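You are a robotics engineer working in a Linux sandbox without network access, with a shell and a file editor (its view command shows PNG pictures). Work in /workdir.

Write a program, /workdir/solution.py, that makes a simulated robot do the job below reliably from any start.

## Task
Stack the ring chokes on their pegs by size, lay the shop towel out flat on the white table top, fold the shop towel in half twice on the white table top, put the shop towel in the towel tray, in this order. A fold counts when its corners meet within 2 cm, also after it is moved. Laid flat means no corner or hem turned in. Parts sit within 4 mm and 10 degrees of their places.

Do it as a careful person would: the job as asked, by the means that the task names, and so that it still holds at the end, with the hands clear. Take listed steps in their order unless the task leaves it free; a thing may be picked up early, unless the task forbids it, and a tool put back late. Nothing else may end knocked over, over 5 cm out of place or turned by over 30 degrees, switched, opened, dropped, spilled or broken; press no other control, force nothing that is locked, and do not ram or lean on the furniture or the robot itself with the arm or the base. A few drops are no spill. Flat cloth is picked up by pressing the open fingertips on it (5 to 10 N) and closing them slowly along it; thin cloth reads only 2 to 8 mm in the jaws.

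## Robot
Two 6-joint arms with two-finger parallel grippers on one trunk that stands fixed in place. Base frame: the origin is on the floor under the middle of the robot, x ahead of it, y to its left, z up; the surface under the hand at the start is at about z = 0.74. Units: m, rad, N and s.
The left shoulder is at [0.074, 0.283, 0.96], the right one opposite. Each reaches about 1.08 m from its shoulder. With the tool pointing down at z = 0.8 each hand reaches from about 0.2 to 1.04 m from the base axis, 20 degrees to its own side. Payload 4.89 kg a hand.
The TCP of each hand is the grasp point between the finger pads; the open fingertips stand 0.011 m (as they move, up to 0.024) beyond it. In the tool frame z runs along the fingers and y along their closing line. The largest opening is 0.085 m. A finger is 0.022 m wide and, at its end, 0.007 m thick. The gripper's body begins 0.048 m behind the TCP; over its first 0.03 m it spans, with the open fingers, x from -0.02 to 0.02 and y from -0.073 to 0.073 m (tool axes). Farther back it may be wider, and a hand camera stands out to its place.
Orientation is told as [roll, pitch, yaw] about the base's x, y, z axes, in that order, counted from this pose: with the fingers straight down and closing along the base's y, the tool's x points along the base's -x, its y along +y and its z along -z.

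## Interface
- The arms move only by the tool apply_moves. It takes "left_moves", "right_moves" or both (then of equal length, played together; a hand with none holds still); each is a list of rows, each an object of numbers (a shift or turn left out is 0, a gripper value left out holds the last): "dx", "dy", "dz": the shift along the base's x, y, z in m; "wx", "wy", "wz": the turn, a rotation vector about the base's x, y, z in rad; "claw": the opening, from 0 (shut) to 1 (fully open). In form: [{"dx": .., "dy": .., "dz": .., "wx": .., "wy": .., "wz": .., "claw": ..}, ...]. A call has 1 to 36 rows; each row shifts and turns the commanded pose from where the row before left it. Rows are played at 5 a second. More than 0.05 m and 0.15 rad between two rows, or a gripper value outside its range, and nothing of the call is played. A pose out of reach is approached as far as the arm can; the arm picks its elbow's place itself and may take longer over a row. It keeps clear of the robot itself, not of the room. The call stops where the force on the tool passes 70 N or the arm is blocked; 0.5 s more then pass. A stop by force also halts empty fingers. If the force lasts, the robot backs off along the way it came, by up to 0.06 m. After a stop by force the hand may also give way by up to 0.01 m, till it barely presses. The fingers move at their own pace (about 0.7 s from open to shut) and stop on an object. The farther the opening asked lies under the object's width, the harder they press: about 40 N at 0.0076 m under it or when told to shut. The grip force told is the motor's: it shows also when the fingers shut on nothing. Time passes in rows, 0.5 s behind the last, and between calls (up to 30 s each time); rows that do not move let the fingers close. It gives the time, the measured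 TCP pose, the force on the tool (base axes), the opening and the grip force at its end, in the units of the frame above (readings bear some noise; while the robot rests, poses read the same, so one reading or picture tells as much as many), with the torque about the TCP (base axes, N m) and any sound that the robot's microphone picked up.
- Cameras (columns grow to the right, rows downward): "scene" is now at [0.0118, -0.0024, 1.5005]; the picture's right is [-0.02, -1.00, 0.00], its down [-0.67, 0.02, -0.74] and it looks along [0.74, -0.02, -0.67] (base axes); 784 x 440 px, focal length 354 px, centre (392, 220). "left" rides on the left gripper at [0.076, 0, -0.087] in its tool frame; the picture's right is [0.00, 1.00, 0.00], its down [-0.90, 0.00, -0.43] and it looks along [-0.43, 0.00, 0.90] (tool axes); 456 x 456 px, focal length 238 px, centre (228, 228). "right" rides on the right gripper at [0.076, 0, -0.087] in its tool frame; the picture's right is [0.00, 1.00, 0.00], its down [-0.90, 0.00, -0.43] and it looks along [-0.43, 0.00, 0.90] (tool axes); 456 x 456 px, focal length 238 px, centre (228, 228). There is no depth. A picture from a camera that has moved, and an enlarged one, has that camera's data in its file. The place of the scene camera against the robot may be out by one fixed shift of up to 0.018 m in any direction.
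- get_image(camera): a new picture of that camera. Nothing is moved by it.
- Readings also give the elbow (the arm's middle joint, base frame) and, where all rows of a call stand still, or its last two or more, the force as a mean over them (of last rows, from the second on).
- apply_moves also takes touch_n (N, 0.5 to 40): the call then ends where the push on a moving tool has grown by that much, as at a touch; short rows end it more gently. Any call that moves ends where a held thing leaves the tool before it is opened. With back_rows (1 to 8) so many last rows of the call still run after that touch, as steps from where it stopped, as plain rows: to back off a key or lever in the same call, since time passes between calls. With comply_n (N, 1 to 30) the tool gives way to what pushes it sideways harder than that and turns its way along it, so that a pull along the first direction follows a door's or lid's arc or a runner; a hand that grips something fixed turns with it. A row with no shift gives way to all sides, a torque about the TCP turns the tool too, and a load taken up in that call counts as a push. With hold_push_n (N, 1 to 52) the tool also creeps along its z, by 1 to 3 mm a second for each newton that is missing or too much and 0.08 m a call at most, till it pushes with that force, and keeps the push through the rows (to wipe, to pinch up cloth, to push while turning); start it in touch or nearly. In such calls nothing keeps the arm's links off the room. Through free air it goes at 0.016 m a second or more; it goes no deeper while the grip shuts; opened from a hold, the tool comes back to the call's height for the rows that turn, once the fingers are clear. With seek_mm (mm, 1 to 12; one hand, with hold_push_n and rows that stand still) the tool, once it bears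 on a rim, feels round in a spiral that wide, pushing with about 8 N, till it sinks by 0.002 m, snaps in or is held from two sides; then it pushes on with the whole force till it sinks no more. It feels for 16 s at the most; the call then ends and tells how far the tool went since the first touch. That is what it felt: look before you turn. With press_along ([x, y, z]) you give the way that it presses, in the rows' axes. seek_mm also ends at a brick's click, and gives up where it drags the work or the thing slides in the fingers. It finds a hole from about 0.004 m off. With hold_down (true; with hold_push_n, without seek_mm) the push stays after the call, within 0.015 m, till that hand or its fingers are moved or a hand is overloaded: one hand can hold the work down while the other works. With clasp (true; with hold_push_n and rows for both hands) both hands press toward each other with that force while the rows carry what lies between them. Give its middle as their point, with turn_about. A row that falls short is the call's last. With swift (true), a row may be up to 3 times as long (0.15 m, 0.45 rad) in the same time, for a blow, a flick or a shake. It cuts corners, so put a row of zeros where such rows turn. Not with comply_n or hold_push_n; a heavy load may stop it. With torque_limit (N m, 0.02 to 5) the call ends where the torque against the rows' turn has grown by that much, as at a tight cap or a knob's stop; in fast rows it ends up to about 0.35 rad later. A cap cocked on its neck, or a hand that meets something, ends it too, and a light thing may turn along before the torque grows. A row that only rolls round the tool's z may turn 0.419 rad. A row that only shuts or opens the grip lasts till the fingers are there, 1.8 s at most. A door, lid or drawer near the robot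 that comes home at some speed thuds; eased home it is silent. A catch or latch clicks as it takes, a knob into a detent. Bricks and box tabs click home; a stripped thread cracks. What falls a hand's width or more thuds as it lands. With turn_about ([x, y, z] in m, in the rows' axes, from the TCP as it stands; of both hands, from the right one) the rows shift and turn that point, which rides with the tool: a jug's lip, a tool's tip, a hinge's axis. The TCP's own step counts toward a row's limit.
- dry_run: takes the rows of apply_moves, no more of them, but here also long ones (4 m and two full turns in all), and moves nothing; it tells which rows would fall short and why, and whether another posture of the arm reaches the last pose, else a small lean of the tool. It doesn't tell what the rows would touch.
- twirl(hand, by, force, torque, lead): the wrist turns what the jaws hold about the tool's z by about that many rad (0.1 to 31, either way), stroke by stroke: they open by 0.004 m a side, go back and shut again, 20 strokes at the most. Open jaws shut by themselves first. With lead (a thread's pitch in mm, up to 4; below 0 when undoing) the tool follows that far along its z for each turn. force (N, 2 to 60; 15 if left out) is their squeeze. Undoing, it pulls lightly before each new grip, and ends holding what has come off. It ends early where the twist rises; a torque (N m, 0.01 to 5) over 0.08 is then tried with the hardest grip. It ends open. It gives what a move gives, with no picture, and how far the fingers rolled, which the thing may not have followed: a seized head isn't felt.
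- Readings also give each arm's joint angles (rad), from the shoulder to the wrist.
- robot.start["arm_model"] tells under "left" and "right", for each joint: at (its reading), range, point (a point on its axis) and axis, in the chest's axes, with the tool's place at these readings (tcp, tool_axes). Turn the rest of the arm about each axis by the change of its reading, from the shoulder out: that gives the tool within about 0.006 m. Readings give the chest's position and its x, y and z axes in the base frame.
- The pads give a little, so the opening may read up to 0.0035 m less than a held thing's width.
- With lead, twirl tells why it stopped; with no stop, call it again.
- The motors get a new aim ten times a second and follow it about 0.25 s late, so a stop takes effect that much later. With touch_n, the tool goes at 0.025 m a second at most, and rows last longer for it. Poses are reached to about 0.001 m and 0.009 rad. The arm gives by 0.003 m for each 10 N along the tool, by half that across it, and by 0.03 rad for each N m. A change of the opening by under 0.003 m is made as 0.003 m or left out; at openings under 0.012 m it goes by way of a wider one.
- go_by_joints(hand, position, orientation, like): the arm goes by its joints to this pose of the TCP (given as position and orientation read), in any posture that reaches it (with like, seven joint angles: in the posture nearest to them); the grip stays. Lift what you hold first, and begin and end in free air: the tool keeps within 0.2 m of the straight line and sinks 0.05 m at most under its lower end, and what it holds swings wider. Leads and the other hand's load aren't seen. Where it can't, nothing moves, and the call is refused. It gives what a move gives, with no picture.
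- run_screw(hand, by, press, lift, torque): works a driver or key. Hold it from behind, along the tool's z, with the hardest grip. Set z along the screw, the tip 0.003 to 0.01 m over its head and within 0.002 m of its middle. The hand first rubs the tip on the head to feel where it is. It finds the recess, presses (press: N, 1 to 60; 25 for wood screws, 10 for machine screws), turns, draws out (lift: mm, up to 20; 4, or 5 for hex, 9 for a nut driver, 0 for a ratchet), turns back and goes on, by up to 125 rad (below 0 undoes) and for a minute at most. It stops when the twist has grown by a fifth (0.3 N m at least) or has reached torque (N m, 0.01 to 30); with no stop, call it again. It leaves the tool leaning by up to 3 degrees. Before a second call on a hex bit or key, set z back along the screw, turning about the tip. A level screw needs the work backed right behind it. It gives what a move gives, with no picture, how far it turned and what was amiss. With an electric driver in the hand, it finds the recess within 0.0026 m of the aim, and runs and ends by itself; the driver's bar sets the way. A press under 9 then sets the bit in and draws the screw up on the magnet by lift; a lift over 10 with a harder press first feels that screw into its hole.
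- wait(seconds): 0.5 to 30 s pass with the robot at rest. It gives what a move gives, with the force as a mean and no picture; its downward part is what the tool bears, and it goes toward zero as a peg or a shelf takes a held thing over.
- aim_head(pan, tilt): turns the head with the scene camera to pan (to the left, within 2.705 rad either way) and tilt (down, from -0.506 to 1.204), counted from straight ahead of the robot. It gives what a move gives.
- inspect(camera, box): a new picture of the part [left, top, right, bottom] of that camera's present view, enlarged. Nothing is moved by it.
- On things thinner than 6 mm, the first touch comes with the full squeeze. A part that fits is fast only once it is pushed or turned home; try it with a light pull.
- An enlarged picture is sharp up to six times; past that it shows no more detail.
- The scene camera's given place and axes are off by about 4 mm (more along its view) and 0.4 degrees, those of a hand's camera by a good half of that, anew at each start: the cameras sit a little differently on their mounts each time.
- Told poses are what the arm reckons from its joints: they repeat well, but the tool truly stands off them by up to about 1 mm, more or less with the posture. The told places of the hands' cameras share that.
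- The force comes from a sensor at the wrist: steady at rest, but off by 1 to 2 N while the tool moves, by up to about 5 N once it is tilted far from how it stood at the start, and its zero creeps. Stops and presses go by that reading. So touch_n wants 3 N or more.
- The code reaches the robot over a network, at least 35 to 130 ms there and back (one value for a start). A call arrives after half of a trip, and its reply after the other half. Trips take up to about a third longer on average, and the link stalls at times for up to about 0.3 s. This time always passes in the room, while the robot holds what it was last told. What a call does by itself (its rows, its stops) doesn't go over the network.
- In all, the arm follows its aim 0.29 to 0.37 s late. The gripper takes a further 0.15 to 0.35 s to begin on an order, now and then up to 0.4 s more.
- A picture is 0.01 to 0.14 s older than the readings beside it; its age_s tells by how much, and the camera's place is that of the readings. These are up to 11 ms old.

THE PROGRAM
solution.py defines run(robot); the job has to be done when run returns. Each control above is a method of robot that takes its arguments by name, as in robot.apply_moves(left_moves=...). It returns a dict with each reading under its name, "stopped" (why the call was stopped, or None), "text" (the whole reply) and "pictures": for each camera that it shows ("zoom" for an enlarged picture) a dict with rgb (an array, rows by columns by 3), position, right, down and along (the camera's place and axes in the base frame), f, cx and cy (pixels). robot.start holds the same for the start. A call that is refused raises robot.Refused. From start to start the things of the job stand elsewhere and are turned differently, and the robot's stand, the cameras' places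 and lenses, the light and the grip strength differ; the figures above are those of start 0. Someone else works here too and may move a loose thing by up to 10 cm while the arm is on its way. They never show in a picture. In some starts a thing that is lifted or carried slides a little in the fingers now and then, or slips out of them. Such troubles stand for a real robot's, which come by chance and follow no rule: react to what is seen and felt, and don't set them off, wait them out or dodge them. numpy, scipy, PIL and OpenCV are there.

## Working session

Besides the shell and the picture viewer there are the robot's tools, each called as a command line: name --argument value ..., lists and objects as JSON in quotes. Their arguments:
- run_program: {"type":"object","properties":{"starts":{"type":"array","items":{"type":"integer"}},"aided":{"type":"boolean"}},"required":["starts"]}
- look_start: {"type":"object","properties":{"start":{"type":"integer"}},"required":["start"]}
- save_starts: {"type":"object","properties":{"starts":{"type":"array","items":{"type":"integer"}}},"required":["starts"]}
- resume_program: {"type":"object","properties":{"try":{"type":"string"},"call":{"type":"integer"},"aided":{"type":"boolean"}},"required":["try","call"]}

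Start 0 reads:
t: 0.0
left_position: [0.6819, 0.3486, 1.009]
left_orientation: [0.0, 0.0, 0.0]
left_force: [0.0, 0.0, 0.0]
left_wrist_torque: [0.0, 0.0, 0.0]
left_gripper_width: 0.0851
left_grasp_force: 0.0
left_joint angles: [-0.101, 0.325, 0.0, 1.534, 1.861, 1.571, -0.101]
left_elbow: [0.196, 0.427, 1.3628]
right_position: [0.5853, -0.256, 1.1059]
right_orientation: [0.0, 0.0, 0.0]
right_force: [0.0, 0.0, 0.0]
right_wrist_torque: [0.0, 0.0, 0.0]
right_gripper_width: 0.0851
right_grasp_force: 0.2
right_joint angles: [0.056, 0.103, 0.0, 1.557, 1.66, 1.571, 0.056]
right_elbow: [0.1028, -0.4107, 1.3829]
chest position: [-0.0001, -0.0001, 0.96]
chest axes: [[1.0, 0.0, 0.0], [0.0, 1.0, 0.0], [0.0, 0.0, 1.0]]
head pan, tilt: [-0.024, 0.733]
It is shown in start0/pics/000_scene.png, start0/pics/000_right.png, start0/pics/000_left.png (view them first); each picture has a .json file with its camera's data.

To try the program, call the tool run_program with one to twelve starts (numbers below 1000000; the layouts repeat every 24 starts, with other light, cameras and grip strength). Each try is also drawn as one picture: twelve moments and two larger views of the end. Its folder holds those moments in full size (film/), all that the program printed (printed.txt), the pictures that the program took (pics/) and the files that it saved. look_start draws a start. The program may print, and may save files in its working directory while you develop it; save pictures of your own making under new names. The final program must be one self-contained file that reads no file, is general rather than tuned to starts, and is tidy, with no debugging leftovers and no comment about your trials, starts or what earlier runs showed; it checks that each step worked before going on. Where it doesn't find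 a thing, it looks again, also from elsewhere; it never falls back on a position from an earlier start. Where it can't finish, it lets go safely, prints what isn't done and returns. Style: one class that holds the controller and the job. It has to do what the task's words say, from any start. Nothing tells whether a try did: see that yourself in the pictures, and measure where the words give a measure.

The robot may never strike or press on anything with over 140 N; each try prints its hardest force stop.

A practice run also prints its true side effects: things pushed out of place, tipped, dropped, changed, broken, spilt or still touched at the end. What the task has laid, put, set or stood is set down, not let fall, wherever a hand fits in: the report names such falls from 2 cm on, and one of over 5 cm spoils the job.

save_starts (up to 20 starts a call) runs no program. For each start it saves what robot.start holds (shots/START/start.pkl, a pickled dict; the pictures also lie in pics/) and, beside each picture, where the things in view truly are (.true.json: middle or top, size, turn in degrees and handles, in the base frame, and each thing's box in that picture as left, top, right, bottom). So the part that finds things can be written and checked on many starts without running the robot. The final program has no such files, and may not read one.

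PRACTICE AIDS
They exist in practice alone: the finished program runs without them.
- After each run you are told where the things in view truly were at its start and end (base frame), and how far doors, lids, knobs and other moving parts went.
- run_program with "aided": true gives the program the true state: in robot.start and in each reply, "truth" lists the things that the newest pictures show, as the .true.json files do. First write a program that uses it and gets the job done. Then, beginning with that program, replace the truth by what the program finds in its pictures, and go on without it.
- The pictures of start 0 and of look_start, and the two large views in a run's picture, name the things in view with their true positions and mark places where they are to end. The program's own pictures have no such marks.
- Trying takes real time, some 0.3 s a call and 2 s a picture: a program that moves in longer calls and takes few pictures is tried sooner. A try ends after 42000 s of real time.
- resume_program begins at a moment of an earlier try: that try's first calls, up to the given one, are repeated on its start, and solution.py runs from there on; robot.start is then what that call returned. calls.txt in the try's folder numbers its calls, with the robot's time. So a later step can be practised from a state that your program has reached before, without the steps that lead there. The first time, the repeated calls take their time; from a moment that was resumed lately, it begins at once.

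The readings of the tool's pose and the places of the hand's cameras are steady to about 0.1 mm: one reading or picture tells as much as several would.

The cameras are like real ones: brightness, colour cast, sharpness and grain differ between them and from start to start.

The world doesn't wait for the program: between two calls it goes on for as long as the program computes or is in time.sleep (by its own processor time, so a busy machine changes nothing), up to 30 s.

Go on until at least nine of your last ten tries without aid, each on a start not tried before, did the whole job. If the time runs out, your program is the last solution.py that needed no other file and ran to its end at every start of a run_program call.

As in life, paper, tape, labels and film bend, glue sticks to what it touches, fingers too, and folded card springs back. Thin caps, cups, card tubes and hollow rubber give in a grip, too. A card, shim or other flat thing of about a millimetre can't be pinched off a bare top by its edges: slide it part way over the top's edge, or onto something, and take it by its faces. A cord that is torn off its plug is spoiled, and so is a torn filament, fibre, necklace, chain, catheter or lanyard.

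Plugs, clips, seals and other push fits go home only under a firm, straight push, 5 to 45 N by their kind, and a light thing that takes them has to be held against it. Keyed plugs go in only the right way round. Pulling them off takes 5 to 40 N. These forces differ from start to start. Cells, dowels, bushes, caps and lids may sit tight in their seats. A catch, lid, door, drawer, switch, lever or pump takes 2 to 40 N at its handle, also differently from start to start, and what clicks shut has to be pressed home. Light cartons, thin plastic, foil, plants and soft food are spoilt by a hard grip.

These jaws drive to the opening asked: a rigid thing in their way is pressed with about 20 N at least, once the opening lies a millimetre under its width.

```bash
cd /workdir && ls -laR . | head -50 && cat start0/pics/*.json; nproc; free -g; python3 -c "import sys, numpy, scipy, cv2, PIL; print(sys.version, numpy.__version__, scipy.__version__, cv2.__version__, PIL.__version__)"
```

```text
.:
total 16
drwxr-xr-x  4 agent agent 4096 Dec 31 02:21 .
drwxr-xr-x 22 root  root  4096 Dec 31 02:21 ..
drwxr-xr-x  2 agent agent 4096 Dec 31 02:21 pics
drwxr-xr-x  3 agent agent 4096 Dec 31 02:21 start0

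./pics:
total 8
drwxr-xr-x 2 agent agent 4096 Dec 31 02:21 .
drwxr-xr-x 4 agent agent 4096 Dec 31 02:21 ..

./start0:
total 12
drwxr-xr-x 3 agent agent 4096 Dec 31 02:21 .
drwxr-xr-x 4 agent agent 4096 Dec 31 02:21 ..
drwxr-xr-x 2 agent agent 4096 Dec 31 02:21 pics

./start0/pics:
total 1108
drwxr-xr-x 2 agent agent   4096 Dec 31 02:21 .
drwxr-xr-x 3 agent agent   4096 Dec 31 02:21 ..
-rw-r--r-- 1 agent agent    194 Jan  1  1970 000_left.json
-rw-r--r-- 1 agent agent 335848 Jan  1  1970 000_left.png
-rw-r--r-- 1 agent agent    194 Jan  1  1970 000_right.json
-rw-r--r-- 1 agent agent 234367 Jan  1  1970 000_right.png
-rw-r--r-- 1 agent agent    199 Jan  1  1970 000_scene.json
-rw-r--r-- 1 agent agent 539698 Jan  1  1970 000_scene.png
{"position": [0.6068, 0.3481, 1.0961], "right": [-0.001, 1.0, 0.0003], "down": [0.9026, 0.0008, 0.4304], "along": [0.4304, 0.0008, -0.9026], "f": 237.9, "cx": 228.0, "cy": 228.0, "age_s": 0.024}{"position": [0.5087, -0.2562, 1.1932], "right": [-0.0014, 1.0, 0.0002], "down": [0.903, 0.0011, 0.4297], "along": [0.4297, 0.0008, -0.903], "f": 237.9, "cx": 228.0, "cy": 228.0, "age_s": 0.024}{"position": [0.0118, -0.0024, 1.5005], "right": [-0.0242, -0.9997, 0.0], "down": [-0.6689, 0.0162, -0.7432], "along": [0.7429, -0.018, -0.6691], "f": 354.5, "cx": 392.0, "cy": 220.0, "age_s": 0.034}2
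               total        used        free      shared  buff/cache   available
Mem:               3           0           3           0           0           3
Swap:              0           0           0
3.13.15 (main, Aug  5 2026, 12:25:43) [GCC 15.3.0] 2.3.5 1.16.1 4.12.0 12.3.0
```

View /workdir/start0/pics/000_scene.png

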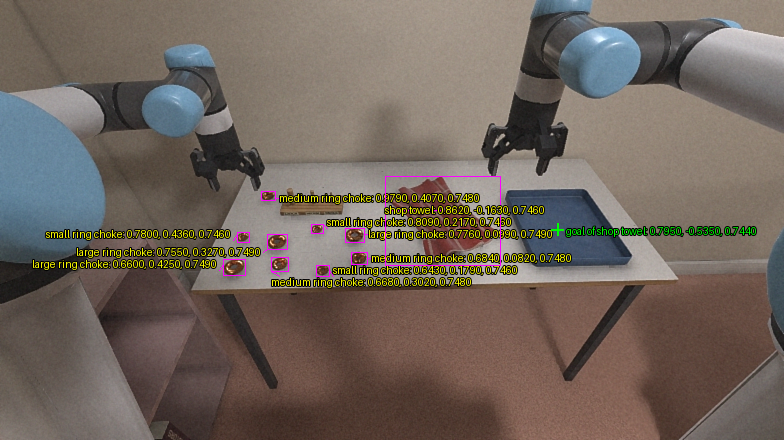

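View /workdir/start0/pics/000_right.png

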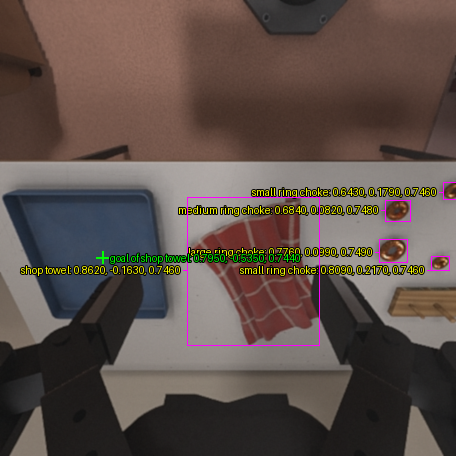

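View /workdir/start0/pics/000_left.png

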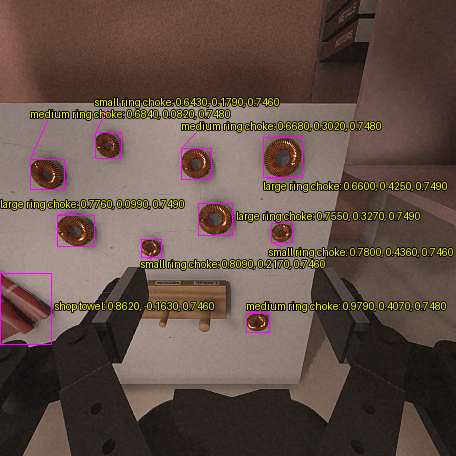

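save_starts --starts '[0,1,2,3,4,5,6,7,8,9,10,11]'

```text
shots/0: start.pkl, pics/000_scene.true.json, pics/000_right.true.json, pics/000_left.true.json
shots/1: start.pkl, pics/000_scene.true.json, pics/000_right.true.json, pics/000_left.true.json
shots/2: start.pkl, pics/000_scene.true.json, pics/000_right.true.json, pics/000_left.true.json
shots/3: start.pkl, pics/000_scene.true.json, pics/000_right.true.json, pics/000_left.true.json
shots/4: start.pkl, pics/000_scene.true.json, pics/000_right.true.json, pics/000_left.true.json
shots/5: start.pkl, pics/000_scene.true.json, pics/000_right.true.json, pics/000_left.true.json
shots/6: start.pkl, pics/000_scene.true.json, pics/000_right.true.json, pics/000_left.true.json
shots/7: start.pkl, pics/000_scene.true.json, pics/000_right.true.json, pics/000_left.true.json
shots/8: start.pkl, pics/000_scene.true.json, pics/000_right.true.json, pics/000_left.true.json
shots/9: start.pkl, pics/000_scene.true.json, pics/000_right.true.json, pics/000_left.true.json
shots/10: start.pkl, pics/000_scene.true.json, pics/000_right.true.json, pics/000_left.true.json
shots/11: start.pkl, pics/000_scene.true.json, pics/000_right.true.json, pics/000_left.true.json
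```

```bash
cd /workdir && ls shots/0 shots/0/pics && cat shots/0/pics/000_scene.true.json && python3 -c "
import pickle
d=pickle.load(open('shots/0/start.pkl','rb'))
for k,v in d.items():
    if k=='pictures':
        for c,p in v.items():
            print(c,{a:(b if a!='rgb' else (b.shape,b.dtype)) for a,b in p.items()})
    else: print(k,':',v)
"
```

```text
shots/0:
pics
start.pkl

shots/0/pics:
000_left.json
000_left.png
000_left.true.json
000_right.json
000_right.png
000_right.true.json
000_scene.json
000_scene.png
000_scene.true.json
{"time_s": 0.0, "things": [{"name": "large ring choke", "centre": [0.66, 0.425, 0.749], "size": [0.056, 0.053, 0.018], "yaw": 59.0, "tilt": 0, "foot_top_z": [0.74, 0.758], "box": [223, 259, 245, 275]}, {"name": "large ring choke", "centre": [0.755, 0.327, 0.749], "size": [0.056, 0.053, 0.018], "yaw": -101.0, "tilt": 0, "foot_top_z": [0.74, 0.758], "box": [267, 234, 287, 249]}, {"name": "large ring choke", "centre": [0.776, 0.099, 0.749], "size": [0.056, 0.053, 0.018], "yaw": -94.0, "tilt": 0, "foot_top_z": [0.74, 0.758], "box": [345, 228, 364, 242]}, {"name": "medium ring choke", "centre": [0.668, 0.302, 0.748], "size": [0.045, 0.042, 0.016], "yaw": -71.0, "tilt": 0, "foot_top_z": [0.74, 0.756], "box": [271, 257, 288, 271]}, {"name": "medium ring choke", "centre": [0.684, 0.082, 0.748], "size": [0.045, 0.042, 0.016], "yaw": -166.0, "tilt": 0, "foot_top_z": [0.74, 0.756], "box": [351, 252, 367, 264]}, {"name": "medium ring choke", "centre": [0.979, 0.407, 0.748], "size": [0.045, 0.042, 0.016], "yaw": 124.0, "tilt": 0, "foot_top_z": [0.74, 0.756], "box": [261, 191, 275, 200]}, {"name": "small ring choke", "centre": [0.643, 0.179, 0.746], "size": [0.035, 0.033, 0.013], "yaw": -84.0, "tilt": 0, "foot_top_z": [0.74, 0.753], "box": [316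, 265, 329, 276]}, {"name": "small ring choke", "centre": [0.78, 0.436, 0.746], "size": [0.035, 0.033, 0.013], "yaw": -174.0, "tilt": 0, "foot_top_z": [0.74, 0.753], "box": [237, 232, 249, 242]}, {"name": "small ring choke", "centre": [0.809, 0.217, 0.746], "size": [0.035, 0.033, 0.013], "yaw": -11.0, "tilt": 0, "foot_top_z": [0.74, 0.753], "box": [311, 224, 323, 233]}, {"name": "shop towel", "centre": [0.862, -0.163, 0.746], "corners": [[0.952, 0.003, 0.756], [0.661, -0.112, 0.743], [0.777, -0.345, 0.741], [1.069, -0.196, 0.741]], "top_z": 0.764, "own_corners": [[0.658, -0.142, 0.741], [0.777, -0.345, 0.741], [1.069, -0.196, 0.741], [0.963, -0.005, 0.741]], "lies_open": 0.46, "box": [385, 176, 500, 265]}, {"name": "white table top", "top": [0.89, -0.13, 0.74], "size": [1.28, 0.58], "yaw": -90.0}, {"name": "towel tray", "top": [0.795, -0.535, 0.744], "size": [0.258, 0.298], "yaw": -90.0}]}stopped : None
text : t: 0.0
left_position: [0.6819, 0.3486, 1.009]
left_orientation: [0.0, 0.0, 0.0]
left_force: [0.0, 0.0, 0.0]
left_wrist_torque: [0.0, 0.0, 0.0]
left_gripper_width: 0.0851
left_grasp_force: 0.0
left_joint angles: [-0.101, 0.325, 0.0, 1.534, 1.861, 1.571, -0.101]
left_elbow: [0.196, 0.427, 1.3628]
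right_position: [0.5853, -0.256, 1.1059]
right_orientation: [0.0, 0.0, 0.0]
right_force: [0.0, 0.0, 0.0]
right_wrist_torque: [0.0, 0.0, 0.0]
right_gripper_width: 0.0851
right_grasp_force: 0.2
right_joint angles: [0.056, 0.103, 0.0, 1.557, 1.66, 1.571, 0.056]
right_elbow: [0.1028, -0.4107, 1.3829]
chest position: [-0.0001, -0.0001, 0.96]
chest axes: [[1.0, 0.0, 0.0], [0.0, 1.0, 0.0], [0.0, 0.0, 1.0]]
head pan, tilt: [-0.024, 0.733]
t : 0.0
left_position : [0.6819, 0.3486, 1.009]
left_orientation : [0.0, 0.0, 0.0]
left_force : [0.0, 0.0, 0.0]
left_wrist_torque : [0.0, 0.0, 0.0]
left_gripper_width : 0.0851
left_grasp_force : 0.0
left_joint angles : [-0.101, 0.325, 0.0, 1.534, 1.861, 1.571, -0.101]
left_elbow : [0.196, 0.427, 1.3628]
right_position : [0.5853, -0.256, 1.1059]
right_orientation : [0.0, 0.0, 0.0]
right_force : [0.0, 0.0, 0.0]
right_wrist_torque : [0.0, 0.0, 0.0]
right_gripper_width : 0.0851
right_grasp_force : 0.2
right_joint angles : [0.056, 0.103, 0.0, 1.557, 1.66, 1.571, 0.056]
right_elbow : [0.1028, -0.4107, 1.3829]
chest position : [-0.0001, -0.0001, 0.96]
chest axes : [[1.0, 0.0, 0.0], [0.0, 1.0, 0.0], [0.0, 0.0, 1.0]]
head pan, tilt : [-0.024, 0.733]
scene {'position': array([ 0.0118, -0.0024,  1.5005]), 'right': array([-0.0242, -0.9997,  0.    ]), 'down': array([-0.6689,  0.0162, -0.7432]), 'along': array([ 0.7429, -0.018 , -0.6691]), 'f': 354.5, 'cx': 392.0, 'cy': 220.0, 'age_s': 0.034, 'rgb': ((440, 784, 3), dtype('uint8'))}
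right {'position': array([ 0.5087, -0.2562,  1.1932]), 'right': array([-1.4e-03,  1.0e+00,  2.0e-04]), 'down': array([0.903 , 0.0011, 0.4297]), 'along': array([ 4.297e-01,  8.000e-04, -9.030e-01]), 'f': 237.9, 'cx': 228.0, 'cy': 228.0, 'age_s': 0.024, 'rgb': ((456, 456, 3), dtype('uint8'))}
left {'position': array([0.6068, 0.3481, 1.0961]), 'right': array([-1.e-03,  1.e+00,  3.e-04]), 'down': array([9.026e-01, 8.000e-04, 4.304e-01]), 'along': array([ 4.304e-01,  8.000e-04, -9.026e-01]), 'f': 237.9, 'cx': 228.0, 'cy': 228.0, 'age_s': 0.024, 'rgb': ((456, 456, 3), dtype('uint8'))}
arm_model : {'left': {'at': [-0.1014, 0.32498, 0.0, 1.53467, 1.86017, 1.57045, -0.10158], 'range': [[-2.96706, 2.96706], [-1.65806, 1.95477], [0.0, 0.0], [0.03491, 2.86234], [-1.15192, 4.76475], [-2.96706, 2.96706], [-3.05433, 3.05433]], 'point': [[0.06, 0.42, 0.0], [0.074, 0.2827, 0.0], [0.074, 0.2827, 0.0], [0.1957, 0.4268, 0.4027], [0.5696, 0.4648, 0.291], [0.5824, 0.3385, 0.291], [0.682, 0.3486, 0.1911]], 'axis': [[0.0, 0.0, -1.0], [-0.1013, 0.9949, 0.0], [0.0, 0.0, 0.0], [-0.1013, 0.9949, 0.0], [0.1013, -0.9949, 0.0], [0.9949, 0.1013, 0.0004], [-0.0004, 0.0004, 1.0]], 'slides': [False, False, False, False, False, False, False], 'tcp': [0.682, 0.3485, 0.049], 'tool_axes': [[-1.0, 0.0002, -0.0004], [0.0002, 1.0, -0.0004], [0.0004, -0.0004, -1.0]]}, 'right': {'at': [0.05637, 0.10245, 0.0, 1.55736, 1.65911, 1.57115, 0.0562], 'range': [[-2.96706, 2.96706], [-1.65806, 1.95477], [0.0, 0.0], [0.03491, 2.86234], [-1.15192, 4.76475], [-2.96706, 2.96706], [-3.05433, 3.05433]], 'point': [[0.06, -0.42, 0.0], [0.0522, -0.2822, 0.0], [0.0522, -0.2822, 0.0], [0.103, -0.4106, 0.4228], [0.4929, -0.3885, 0.3879], [0.4857, -0.2617, 0.3879], [0.5855, -0.2561, 0.2878]], 'axis': [[0.0, 0.0, 1.0], [-0.0564, 0.9984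, 0.0], [0.0, 0.0, 0.0], [-0.0564, 0.9984, 0.0], [0.0564, -0.9984, 0.0], [-0.9984, -0.0564, 0.0007], [-0.0007, -0.0004, -1.0]], 'slides': [False, False, False, False, False, False, False], 'tcp': [0.5854, -0.2562, 0.1458], 'tool_axes': [[-1.0, -0.0003, 0.0007], [-0.0003, 1.0, -0.0004], [-0.0007, -0.0004, -1.0]]}}
```

save_starts --starts '[12,13,14,15,16,17,18,19,20,21,22,23]'

```text
shots/12: start.pkl, pics/000_scene.true.json, pics/000_right.true.json, pics/000_left.true.json
shots/13: start.pkl, pics/000_scene.true.json, pics/000_right.true.json, pics/000_left.true.json
shots/14: start.pkl, pics/000_scene.true.json, pics/000_right.true.json, pics/000_left.true.json
shots/15: start.pkl, pics/000_scene.true.json, pics/000_right.true.json, pics/000_left.true.json
shots/16: start.pkl, pics/000_scene.true.json, pics/000_right.true.json, pics/000_left.true.json
shots/17: start.pkl, pics/000_scene.true.json, pics/000_right.true.json, pics/000_left.true.json
shots/18: start.pkl, pics/000_scene.true.json, pics/000_right.true.json, pics/000_left.true.json
shots/19: start.pkl, pics/000_scene.true.json, pics/000_right.true.json, pics/000_left.true.json
shots/20: start.pkl, pics/000_scene.true.json, pics/000_right.true.json, pics/000_left.true.json
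shots/21: start.pkl, pics/000_scene.true.json, pics/000_right.true.json, pics/000_left.true.json
shots/22: start.pkl, pics/000_scene.true.json, pics/000_right.true.json, pics/000_left.true.json
shots/23: start.pkl, pics/000_scene.true.json, pics/000_right.true.json, pics/000_left.true.json
```

```bash
cd /workdir && mkdir -p dev && cat > dev/mont.py <<'E'
import pickle, numpy as np, cv2, json
for g in range(2):
    ims=[]
    for s in range(g*12,g*12+12):
        d=pickle.load(open(f'shots/{s}/start.pkl','rb'))
        im=d['pictures']['scene']['rgb'][120:340,120:700].copy()
        cv2.putText(im,str(s),(5,20),0,0.7,(255,255,0),2)
        ims.append(im)
    M=np.vstack([np.hstack(ims[i*3:i*3+3]) for i in range(4)])
    cv2.imwrite(f'dev/m{g}.png',M[...,::-1])
for s in range(24):
    t=json.load(open(f'shots/{s}/pics/000_scene.true.json'))['things']
    print(s, [ (n,sum(x['name'].startswith(n) for x in t)) for n in('large','medium','small')])
    for x in t:
        if 'choke' not in x['name']: print('   ',{k:v for k,v in x.items() if k not in('box',)})
E
python3 dev/mont.py
```

```text
0 [('large', 3), ('medium', 3), ('small', 3)]
    {'name': 'shop towel', 'centre': [0.862, -0.163, 0.746], 'corners': [[0.952, 0.003, 0.756], [0.661, -0.112, 0.743], [0.777, -0.345, 0.741], [1.069, -0.196, 0.741]], 'top_z': 0.764, 'own_corners': [[0.658, -0.142, 0.741], [0.777, -0.345, 0.741], [1.069, -0.196, 0.741], [0.963, -0.005, 0.741]], 'lies_open': 0.46}
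    {'name': 'white table top', 'top': [0.89, -0.13, 0.74], 'size': [1.28, 0.58], 'yaw': -90.0}
    {'name': 'towel tray', 'top': [0.795, -0.535, 0.744], 'size': [0.258, 0.298], 'yaw': -90.0}
1 [('large', 3), ('medium', 3), ('small', 3)]
    {'name': 'shop towel', 'centre': [0.813, -0.123, 0.747], 'corners': [[0.676, 0.031, 0.755], [0.637, -0.218, 0.741], [0.959, -0.277, 0.741], [0.983, -0.042, 0.756]], 'top_z': 0.765, 'own_corners': [[0.66, 0.015, 0.741], [0.637, -0.218, 0.741], [0.959, -0.277, 0.741], [0.988, -0.056, 0.741]], 'lies_open': 0.45}
    {'name': 'white table top', 'top': [0.89, -0.13, 0.74], 'size': [1.28, 0.58], 'yaw': -90.0}
    {'name': 'towel tray', 'top': [0.795, -0.535, 0.744], 'size': [0.258, 0.298], 'yaw': -90.0}
2 [('large', 3), ('medium', 3), ('small', 3)]
    {'name': 'shop towel', 'centre': [0.798, -0.127, 0.746], 'corners': [[0.95, -0.015, 0.756], [0.637, 0.004, 0.743], [0.644, -0.256, 0.741], [0.972, -0.247, 0.742]], 'top_z': 0.764, 'own_corners': [[0.622, -0.022, 0.741], [0.644, -0.256, 0.741], [0.972, -0.247, 0.742], [0.957, -0.028, 0.741]], 'lies_open': 0.45}
    {'name': 'white table top', 'top': [0.89, -0.13, 0.74], 'size': [1.28, 0.58], 'yaw': -90.0}
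    {'name': 'towel tray', 'top': [0.795, -0.535, 0.744], 'size': [0.258, 0.298], 'yaw': -90.0}
    {'name': 'towel tray', 'centre': [0.795, -0.535, 0.757], 'size': [0.27, 0.31, 0.035], 'yaw': -90.0, 'tilt': 0, 'foot_top_z': [0.74, 0.775]}
3 [('large', 3), ('medium', 3), ('small', 3)]
    {'name': 'shop towel', 'centre': [0.901, -0.111, 0.746], 'corners': [[0.772, 0.052, 0.743], [0.721, -0.201, 0.741], [1.046, -0.26, 0.741], [1.073, -0.034, 0.756]], 'top_z': 0.764, 'own_corners': [[0.751, 0.03, 0.741], [0.721, -0.201, 0.741], [1.046, -0.26, 0.741], [1.077, -0.047, 0.741]], 'lies_open': 0.45}
    {'name': 'white table top', 'top': [0.89, -0.13, 0.74], 'size': [1.28, 0.58], 'yaw': -90.0}
    {'name': 'towel tray', 'top': [0.795, -0.535, 0.744], 'size': [0.258, 0.298], 'yaw': -90.0}
4 [('large', 3), ('medium', 3), ('small', 3)]
    {'name': 'shop towel', 'centre': [0.836, -0.093, 0.746], 'corners': [[0.97, 0.041, 0.745], [0.654, 0.008, 0.743], [0.707, -0.248, 0.741], [1.028, -0.18, 0.741]], 'top_z': 0.764, 'own_corners': [[0.644, -0.02, 0.741], [0.707, -0.248, 0.741], [1.028, -0.18, 0.741], [0.975, 0.033, 0.741]], 'lies_open': 0.46}
    {'name': 'white table top', 'top': [0.89, -0.13, 0.74], 'size': [1.28, 0.58], 'yaw': -90.0}
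    {'name': 'towel tray', 'top': [0.795, -0.535, 0.744], 'size': [0.258, 0.298], 'yaw': -90.0}
    {'name': 'towel tray', 'centre': [0.795, -0.535, 0.757], 'size': [0.27, 0.31, 0.035], 'yaw': -90.0, 'tilt': 0, 'foot_top_z': [0.74, 0.775]}
5 [('large', 3), ('medium', 3), ('small', 3)]
    {'name': 'shop towel', 'centre': [0.848, -0.108, 0.747], 'corners': [[1.006, -0.003, 0.744], [0.69, 0.026, 0.742], [0.693, -0.236, 0.741], [1.019, -0.232, 0.743]], 'top_z': 0.764, 'own_corners': [[0.674, 0.0, 0.741], [0.693, -0.236, 0.741], [1.019, -0.232, 0.743], [1.008, -0.011, 0.741]], 'lies_open': 0.45}
    {'name': 'white table top', 'top': [0.89, -0.13, 0.74], 'size': [1.28, 0.58], 'yaw': -90.0}
    {'name': 'towel tray', 'top': [0.795, -0.535, 0.744], 'size': [0.258, 0.298], 'yaw': -90.0}
6 [('large', 3), ('medium', 3), ('small', 3)]
    {'name': 'shop towel', 'centre': [0.85, -0.111, 0.746], 'corners': [[0.698, 0.031, 0.743], [0.689, -0.232, 0.741], [1.016, -0.24, 0.741], [1.009, -0.009, 0.756]], 'top_z': 0.763, 'own_corners': [[0.681, 0.006, 0.741], [0.689, -0.232, 0.741], [1.016, -0.24, 0.741], [1.014, -0.023, 0.741]], 'lies_open': 0.45}
    {'name': 'white table top', 'top': [0.89, -0.13, 0.74], 'size': [1.28, 0.58], 'yaw': -90.0}
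    {'name': 'towel tray', 'top': [0.795, -0.535, 0.744], 'size': [0.258, 0.298], 'yaw': -90.0}
7 [('large', 3), ('medium', 3), ('small', 3)]
    {'name': 'shop towel', 'centre': [0.796, -0.106, 0.746], 'corners': [[0.919, 0.037, 0.756], [0.61, -0.015, 0.742], [0.675, -0.267, 0.741], [0.992, -0.183, 0.741]], 'top_z': 0.764, 'own_corners': [[0.601, -0.043, 0.741], [0.675, -0.267, 0.741], [0.992, -0.183, 0.741], [0.928, 0.026, 0.741]], 'lies_open': 0.46}
    {'name': 'white table top', 'top': [0.89, -0.13, 0.74], 'size': [1.28, 0.58], 'yaw': -90.0}
    {'name': 'towel tray', 'top': [0.795, -0.535, 0.744], 'size': [0.258, 0.298], 'yaw': -90.0}
8 [('large', 3), ('medium', 3), ('small', 3)]
    {'name': 'shop towel', 'centre': [0.877, -0.164, 0.746], 'corners': [[0.998, -0.019, 0.756], [0.69, -0.075, 0.743], [0.758, -0.327, 0.741], [1.074, -0.239, 0.742]], 'top_z': 0.764, 'own_corners': [[0.681, -0.103, 0.741], [0.758, -0.327, 0.741], [1.074, -0.239, 0.742], [1.007, -0.031, 0.741]], 'lies_open': 0.45}
    {'name': 'white table top', 'top': [0.89, -0.13, 0.74], 'size': [1.28, 0.58], 'yaw': -90.0}
    {'name': 'towel tray', 'top': [0.795, -0.535, 0.744], 'size': [0.258, 0.298], 'yaw': -90.0}
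9 [('large', 3), ('medium', 3), ('small', 3)]
    {'name': 'shop towel', 'centre': [0.821, -0.153, 0.746], 'corners': [[0.95, -0.015, 0.756], [0.638, -0.054, 0.743], [0.694, -0.309, 0.741], [1.013, -0.237, 0.741]], 'top_z': 0.764, 'own_corners': [[0.628, -0.082, 0.741], [0.694, -0.309, 0.741], [1.013, -0.237, 0.741], [0.958, -0.026, 0.741]], 'lies_open': 0.46}
    {'name': 'white table top', 'top': [0.89, -0.13, 0.74], 'size': [1.28, 0.58], 'yaw': -90.0}
    {'name': 'towel tray', 'top': [0.795, -0.535, 0.744], 'size': [0.258, 0.298], 'yaw': -90.0}
    {'name': 'towel tray', 'centre': [0.795, -0.535, 0.757], 'size': [0.27, 0.31, 0.035], 'yaw': -90.0, 'tilt': 0, 'foot_top_z': [0.74, 0.775]}
10 [('large', 3), ('medium', 3), ('small', 3)]
    {'name': 'shop towel', 'centre': [0.874, -0.149, 0.746], 'corners': [[1.023, -0.035, 0.757], [0.71, -0.022, 0.742], [0.717, -0.272, 0.741], [1.051, -0.263, 0.741]], 'top_z': 0.765, 'own_corners': [[0.696, -0.048, 0.741], [0.717, -0.272, 0.741], [1.051, -0.263, 0.741], [1.031, -0.048, 0.741]], 'lies_open': 0.45}
    {'name': 'white table top', 'top': [0.89, -0.13, 0.74], 'size': [1.28, 0.58], 'yaw': -90.0}
    {'name': 'towel tray', 'top': [0.795, -0.535, 0.744], 'size': [0.258, 0.298], 'yaw': -90.0}
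    {'name': 'towel tray', 'centre': [0.795, -0.535, 0.757], 'size': [0.27, 0.31, 0.035], 'yaw': -90.0, 'tilt': 0, 'foot_top_z': [0.74, 0.775]}
11 [('large', 3), ('medium', 3), ('small', 3)]
    {'name': 'shop towel', 'centre': [0.862, -0.175, 0.746], 'corners': [[0.998, -0.044, 0.756], [0.685, -0.066, 0.744], [0.726, -0.323, 0.741], [1.05, -0.268, 0.741]], 'top_z': 0.765, 'own_corners': [[0.673, -0.093, 0.741], [0.726, -0.323, 0.741], [1.05, -0.268, 0.741], [1.005, -0.057, 0.741]], 'lies_open': 0.45}
    {'name': 'white table top', 'top': [0.89, -0.13, 0.74], 'size': [1.28, 0.58], 'yaw': -90.0}
    {'name': 'towel tray', 'top': [0.795, -0.535, 0.744], 'size': [0.258, 0.298], 'yaw': -90.0}
12 [('large', 3), ('medium', 3), ('small', 3)]
    {'name': 'shop towel', 'centre': [0.825, -0.192, 0.746], 'corners': [[0.924, -0.031, 0.756], [0.627, -0.13, 0.743], [0.731, -0.37, 0.741], [1.031, -0.237, 0.741]], 'top_z': 0.764, 'own_corners': [[0.622, -0.159, 0.741], [0.731, -0.37, 0.741], [1.031, -0.237, 0.741], [0.935, -0.04, 0.741]], 'lies_open': 0.46}
    {'name': 'white table top', 'top': [0.89, -0.13, 0.74], 'size': [1.28, 0.58], 'yaw': -90.0}
    {'name': 'towel tray', 'top': [0.795, -0.535, 0.744], 'size': [0.258, 0.298], 'yaw': -90.0}
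13 [('large', 3), ('medium', 3), ('small', 3)]
    {'name': 'shop towel', 'centre': [0.838, -0.106, 0.746], 'corners': [[0.961, 0.037, 0.756], [0.652, -0.014, 0.743], [0.716, -0.266, 0.741], [1.034, -0.183, 0.741]], 'top_z': 0.764, 'own_corners': [[0.643, -0.043, 0.741], [0.716, -0.266, 0.741], [1.034, -0.183, 0.741], [0.97, 0.025, 0.741]], 'lies_open': 0.46}
    {'name': 'white table top', 'top': [0.89, -0.13, 0.74], 'size': [1.28, 0.58], 'yaw': -90.0}
    {'name': 'towel tray', 'top': [0.795, -0.535, 0.744], 'size': [0.258, 0.298], 'yaw': -90.0}
    {'name': 'towel tray', 'centre': [0.795, -0.535, 0.757], 'size': [0.27, 0.31, 0.035], 'yaw': -90.0, 'tilt': 0, 'foot_top_z': [0.74, 0.775]}
14 [('large', 3), ('medium', 3), ('small', 3)]
    {'name': 'shop towel', 'centre': [0.842, -0.153, 0.746], 'corners': [[0.915, 0.021, 0.756], [0.636, -0.122, 0.743], [0.774, -0.342, 0.741], [1.052, -0.168, 0.741]], 'top_z': 0.765, 'own_corners': [[0.636, -0.152, 0.741], [0.774, -0.342, 0.741], [1.052, -0.168, 0.741], [0.927, 0.012, 0.741]], 'lies_open': 0.46}
    {'name': 'white table top', 'top': [0.89, -0.13, 0.74], 'size': [1.28, 0.58], 'yaw': -90.0}
    {'name': 'towel tray', 'top': [0.795, -0.535, 0.744], 'size': [0.258, 0.298], 'yaw': -90.0}
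15 [('large', 3), ('medium', 3), ('small', 3)]
    {'name': 'shop towel', 'centre': [0.82, -0.121, 0.746], 'corners': [[0.965, 0.001, 0.756], [0.652, 0.0, 0.743], [0.675, -0.26, 0.741], [0.996, -0.232, 0.751]], 'top_z': 0.764, 'own_corners': [[0.638, -0.027, 0.741], [0.675, -0.26, 0.741], [1.002, -0.222, 0.741], [0.972, -0.012, 0.741]], 'lies_open': 0.45}
    {'name': 'white table top', 'top': [0.89, -0.08, 0.74], 'size': [1.28, 0.58], 'yaw': -90.0}
    {'name': 'towel tray', 'top': [0.795, -0.485, 0.744], 'size': [0.258, 0.298], 'yaw': -90.0}
16 [('large', 3), ('medium', 3), ('small', 3)]
    {'name': 'shop towel', 'centre': [0.844, -0.107, 0.746], 'corners': [[0.97, 0.033, 0.756], [0.66, -0.01, 0.743], [0.718, -0.265, 0.741], [1.038, -0.185, 0.741]], 'top_z': 0.764, 'own_corners': [[0.65, -0.038, 0.741], [0.718, -0.265, 0.741], [1.038, -0.185, 0.741], [0.98, 0.021, 0.741]], 'lies_open': 0.45}
    {'name': 'white table top', 'top': [0.89, -0.13, 0.74], 'size': [1.28, 0.58], 'yaw': -90.0}
    {'name': 'towel tray', 'top': [0.795, -0.535, 0.744], 'size': [0.258, 0.298], 'yaw': -90.0}
17 [('large', 3), ('medium', 3), ('small', 3)]
    {'name': 'shop towel', 'centre': [0.841, -0.034, 0.746], 'corners': [[0.987, 0.086, 0.758], [0.672, 0.087, 0.743], [0.696, -0.173, 0.741], [1.022, -0.143, 0.741]], 'top_z': 0.764, 'own_corners': [[0.659, 0.06, 0.741], [0.696, -0.173, 0.741], [1.022, -0.143, 0.741], [0.993, 0.075, 0.741]], 'lies_open': 0.46}
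    {'name': 'white table top', 'top': [0.89, -0.08, 0.74], 'size': [1.28, 0.58], 'yaw': -90.0}
    {'name': 'towel tray', 'top': [0.795, -0.485, 0.744], 'size': [0.258, 0.298], 'yaw': -90.0}
    {'name': 'towel tray', 'centre': [0.795, -0.485, 0.757], 'size': [0.27, 0.31, 0.035], 'yaw': -90.0, 'tilt': 0, 'foot_top_z': [0.74, 0.775]}
18 [('large', 3), ('medium', 3), ('small', 3)]
    {'name': 'shop towel', 'centre': [0.862, -0.11, 0.746], 'corners': [[0.99, 0.029, 0.756], [0.679, -0.012, 0.744], [0.735, -0.266, 0.741], [1.055, -0.192, 0.741]], 'top_z': 0.764, 'own_corners': [[0.669, -0.04, 0.741], [0.735, -0.266, 0.741], [1.055, -0.192, 0.741], [0.998, 0.017, 0.741]], 'lies_open': 0.46}
    {'name': 'white table top', 'top': [0.89, -0.13, 0.74], 'size': [1.28, 0.58], 'yaw': -90.0}
    {'name': 'towel tray', 'top': [0.795, -0.535, 0.744], 'size': [0.258, 0.298], 'yaw': -90.0}
    {'name': 'towel tray', 'centre': [0.795, -0.535, 0.757], 'size': [0.27, 0.31, 0.035], 'yaw': -90.0, 'tilt': 0, 'foot_top_z': [0.74, 0.775]}
19 [('large', 3), ('medium', 3), ('small', 3)]
    {'name': 'shop towel', 'centre': [0.826, -0.113, 0.746], 'corners': [[0.937, 0.04, 0.756], [0.633, -0.037, 0.742], [0.718, -0.283, 0.741], [1.028, -0.172, 0.741]], 'top_z': 0.764, 'own_corners': [[0.626, -0.067, 0.741], [0.718, -0.283, 0.741], [1.028, -0.172, 0.741], [0.947, 0.03, 0.741]], 'lies_open': 0.45}
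    {'name': 'white table top', 'top': [0.89, -0.13, 0.74], 'size': [1.28, 0.58], 'yaw': -90.0}
    {'name': 'towel tray', 'top': [0.795, -0.535, 0.744], 'size': [0.258, 0.298], 'yaw': -90.0}
20 [('large', 3), ('medium', 3), ('small', 3)]
    {'name': 'shop towel', 'centre': [0.873, -0.108, 0.746], 'corners': [[1.015, 0.017, 0.756], [0.701, 0.008, 0.743], [0.731, -0.25, 0.741], [1.058, -0.207, 0.741]], 'top_z': 0.764, 'own_corners': [[0.689, -0.019, 0.741], [0.731, -0.25, 0.741], [1.058, -0.207, 0.741], [1.021, 0.005, 0.741]], 'lies_open': 0.45}
    {'name': 'white table top', 'top': [0.89, -0.13, 0.74], 'size': [1.28, 0.58], 'yaw': -90.0}
    {'name': 'towel tray', 'top': [0.795, -0.535, 0.744], 'size': [0.258, 0.298], 'yaw': -90.0}
    {'name': 'towel tray', 'centre': [0.795, -0.535, 0.757], 'size': [0.27, 0.31, 0.035], 'yaw': -90.0, 'tilt': 0, 'foot_top_z': [0.74, 0.775]}
21 [('large', 3), ('medium', 3), ('small', 3)]
    {'name': 'shop towel', 'centre': [0.799, -0.091, 0.746], 'corners': [[0.939, 0.035, 0.756], [0.626, 0.024, 0.744], [0.662, -0.239, 0.741], [0.983, -0.192, 0.741]], 'top_z': 0.765, 'own_corners': [[0.613, -0.003, 0.741], [0.662, -0.239, 0.741], [0.983, -0.192, 0.741], [0.946, 0.024, 0.741]], 'lies_open': 0.46}
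    {'name': 'white table top', 'top': [0.89, -0.13, 0.74], 'size': [1.28, 0.58], 'yaw': -90.0}
    {'name': 'towel tray', 'top': [0.795, -0.535, 0.744], 'size': [0.258, 0.298], 'yaw': -90.0}
22 [('large', 3), ('medium', 3), ('small', 3)]
    {'name': 'shop towel', 'centre': [0.835, -0.102, 0.746], 'corners': [[0.919, 0.067, 0.756], [0.632, -0.06, 0.742], [0.757, -0.288, 0.741], [1.044, -0.128, 0.741]], 'top_z': 0.764, 'own_corners': [[0.631, -0.09, 0.741], [0.757, -0.288, 0.741], [1.044, -0.128, 0.741], [0.931, 0.058, 0.741]], 'lies_open': 0.46}
    {'name': 'white table top', 'top': [0.89, -0.13, 0.74], 'size': [1.28, 0.58], 'yaw': -90.0}
    {'name': 'towel tray', 'top': [0.795, -0.535, 0.744], 'size': [0.258, 0.298], 'yaw': -90.0}
    {'name': 'towel tray', 'centre': [0.795, -0.535, 0.757], 'size': [0.27, 0.31, 0.035], 'yaw': -90.0, 'tilt': 0, 'foot_top_z': [0.74, 0.775]}
23 [('large', 3), ('medium', 3), ('small', 3)]
    {'name': 'shop towel', 'centre': [0.806, -0.041, 0.747], 'corners': [[0.908, 0.121, 0.76], [0.607, 0.022, 0.747], [0.714, -0.22, 0.741], [1.012, -0.089, 0.742]], 'top_z': 0.772, 'own_corners': [[0.603, -0.006, 0.741], [0.714, -0.22, 0.741], [1.012, -0.089, 0.742], [0.928, 0.098, 0.758]], 'lies_open': 0.46}
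    {'name': 'white table top', 'top': [0.89, -0.08, 0.74], 'size': [1.28, 0.58], 'yaw': -90.0}
    {'name': 'towel tray', 'top': [0.795, -0.485, 0.744], 'size': [0.258, 0.298], 'yaw': -90.0}
```

View /workdir/dev/m0.png

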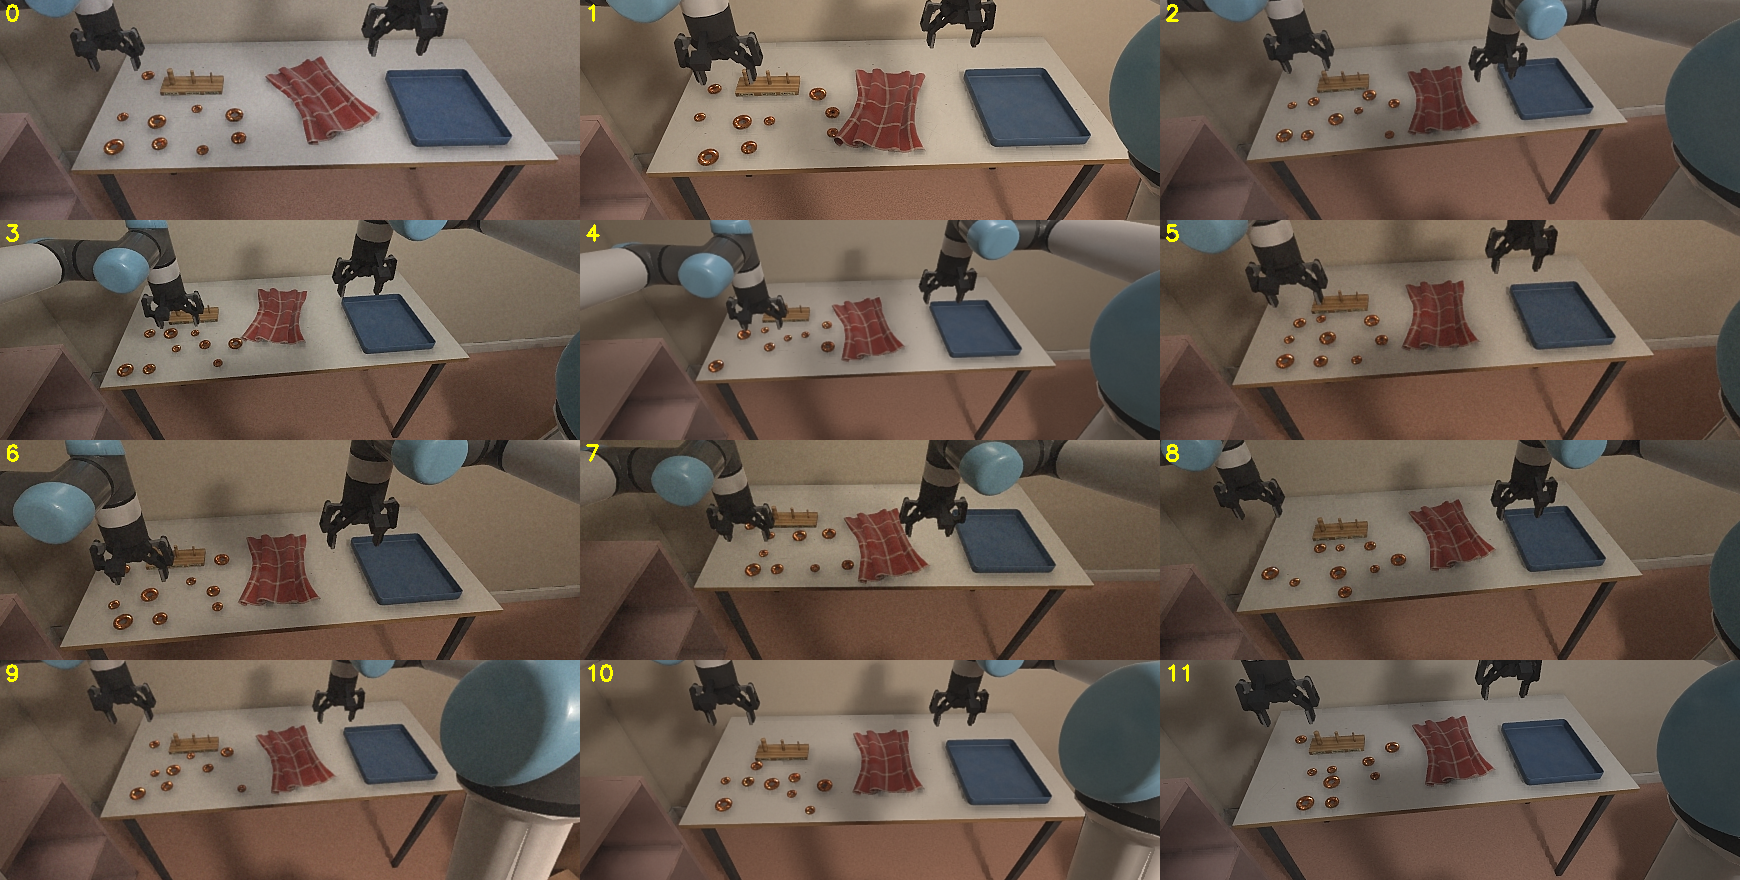

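View /workdir/dev/m1.png

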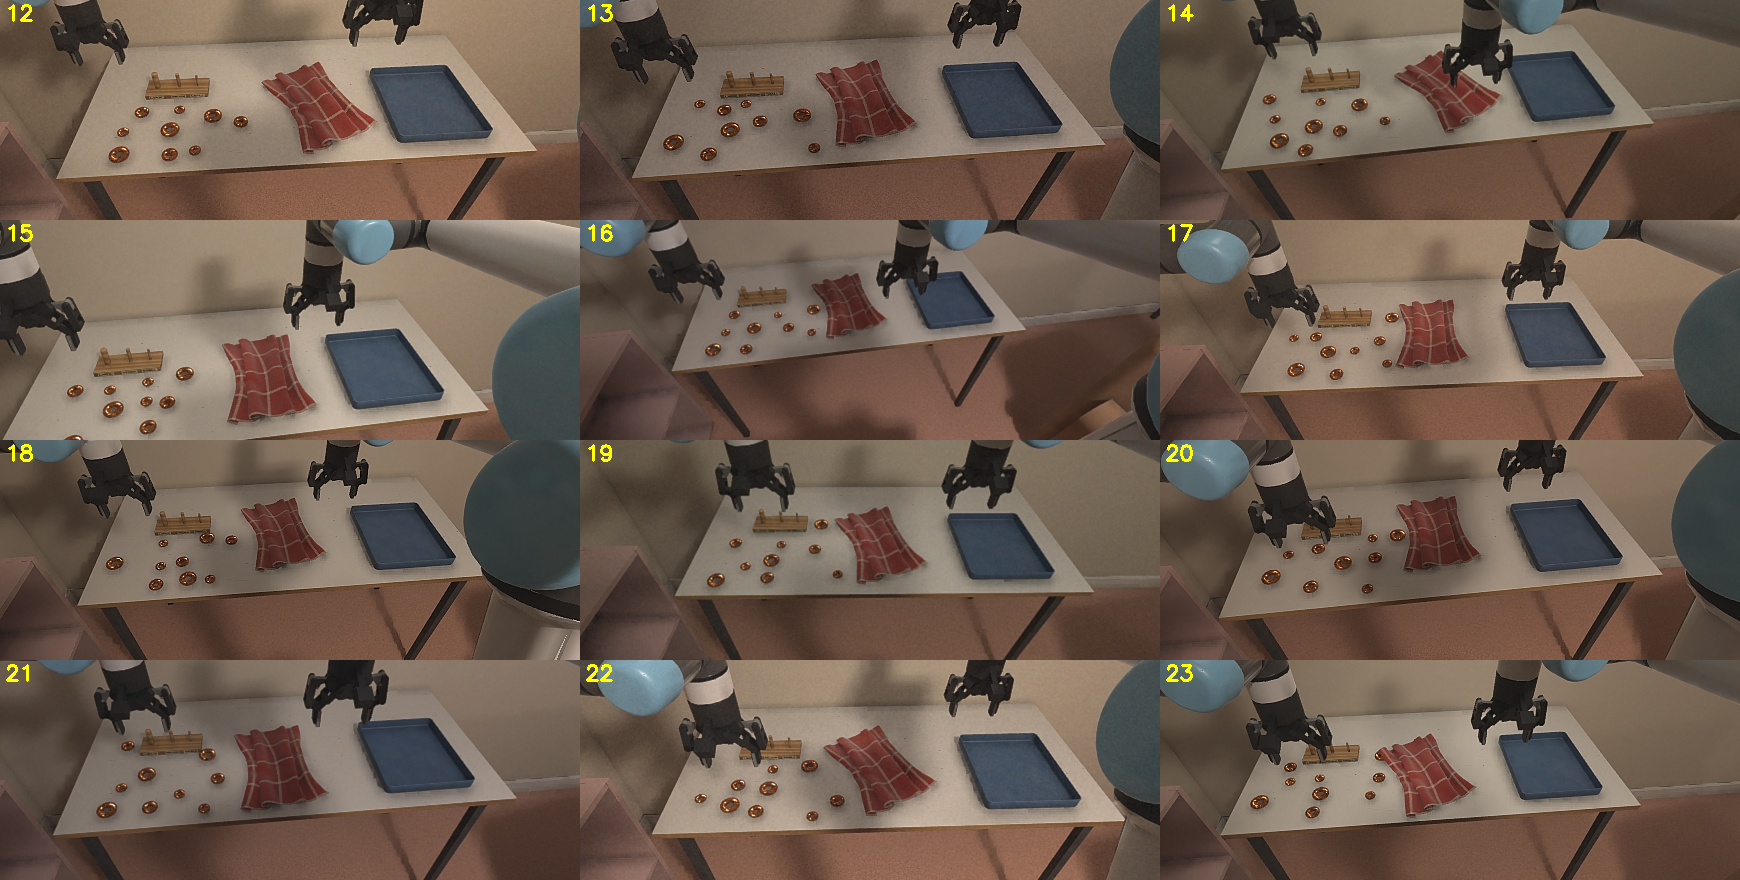

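```bash
cd /workdir && cat > solution.py <<'E'
import numpy as np, pickle
from scipy.spatial.transform import Rotation as Rot
def run(robot):
    st={'r':robot.start}
    def go(hand,p,yaw=0.0,claw=None):
        r=st['r']
        p0=np.array(r[hand+'_position']); o=r[hand+'_orientation']
        R0=Rot.from_euler('xyz',o); R1=Rot.from_euler('xyz',[0,0,yaw]) if np.isscalar(yaw) else Rot.from_euler('xyz',yaw)
        w=(R1*R0.inv()).as_rotvec(); d=np.array(p)-p0
        n=int(max(1,np.ceil(np.linalg.norm(d)/0.045),np.ceil(np.linalg.norm(w)/0.14)))
        row=dict(dx=d[0]/n,dy=d[1]/n,dz=d[2]/n,wx=w[0]/n,wy=w[1]/n,wz=w[2]/n)
        if claw is not None: row['claw']=claw
        st['r']=robot.apply_moves(**{hand+'_moves':[row]*n})
        print(st['r']['text']); print(st['r'].keys(), list(st['r'].get('pictures',{})))
    print(robot.start['truth'])
    r=robot.inspect(camera='scene',box=[230,160,360,240]); print(r['text'], r.keys())
    r=robot.inspect(camera='scene',box=[370,160,520,280])
    go('left',[0.88,0.25,0.90])
    r=robot.get_image(camera='left'); print(r['text'], r.get('truth'))
    go('left',[0.84,0.25,0.84])
    r=robot.get_image(camera='left')
    r=robot.inspect(camera='left',box=[100,100,356,356])
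    go('left',[0.70,0.42,0.80])
    r=robot.get_image(camera='left')
    go('right',[0.88,-0.16,1.0],[0,0.43,0])
    r=robot.get_image(camera='right')
    go('right',[0.72,-0.2,0.85],[0,-0.3,0])
    r=robot.get_image(camera='right')
E
```

```text
(no output)
```

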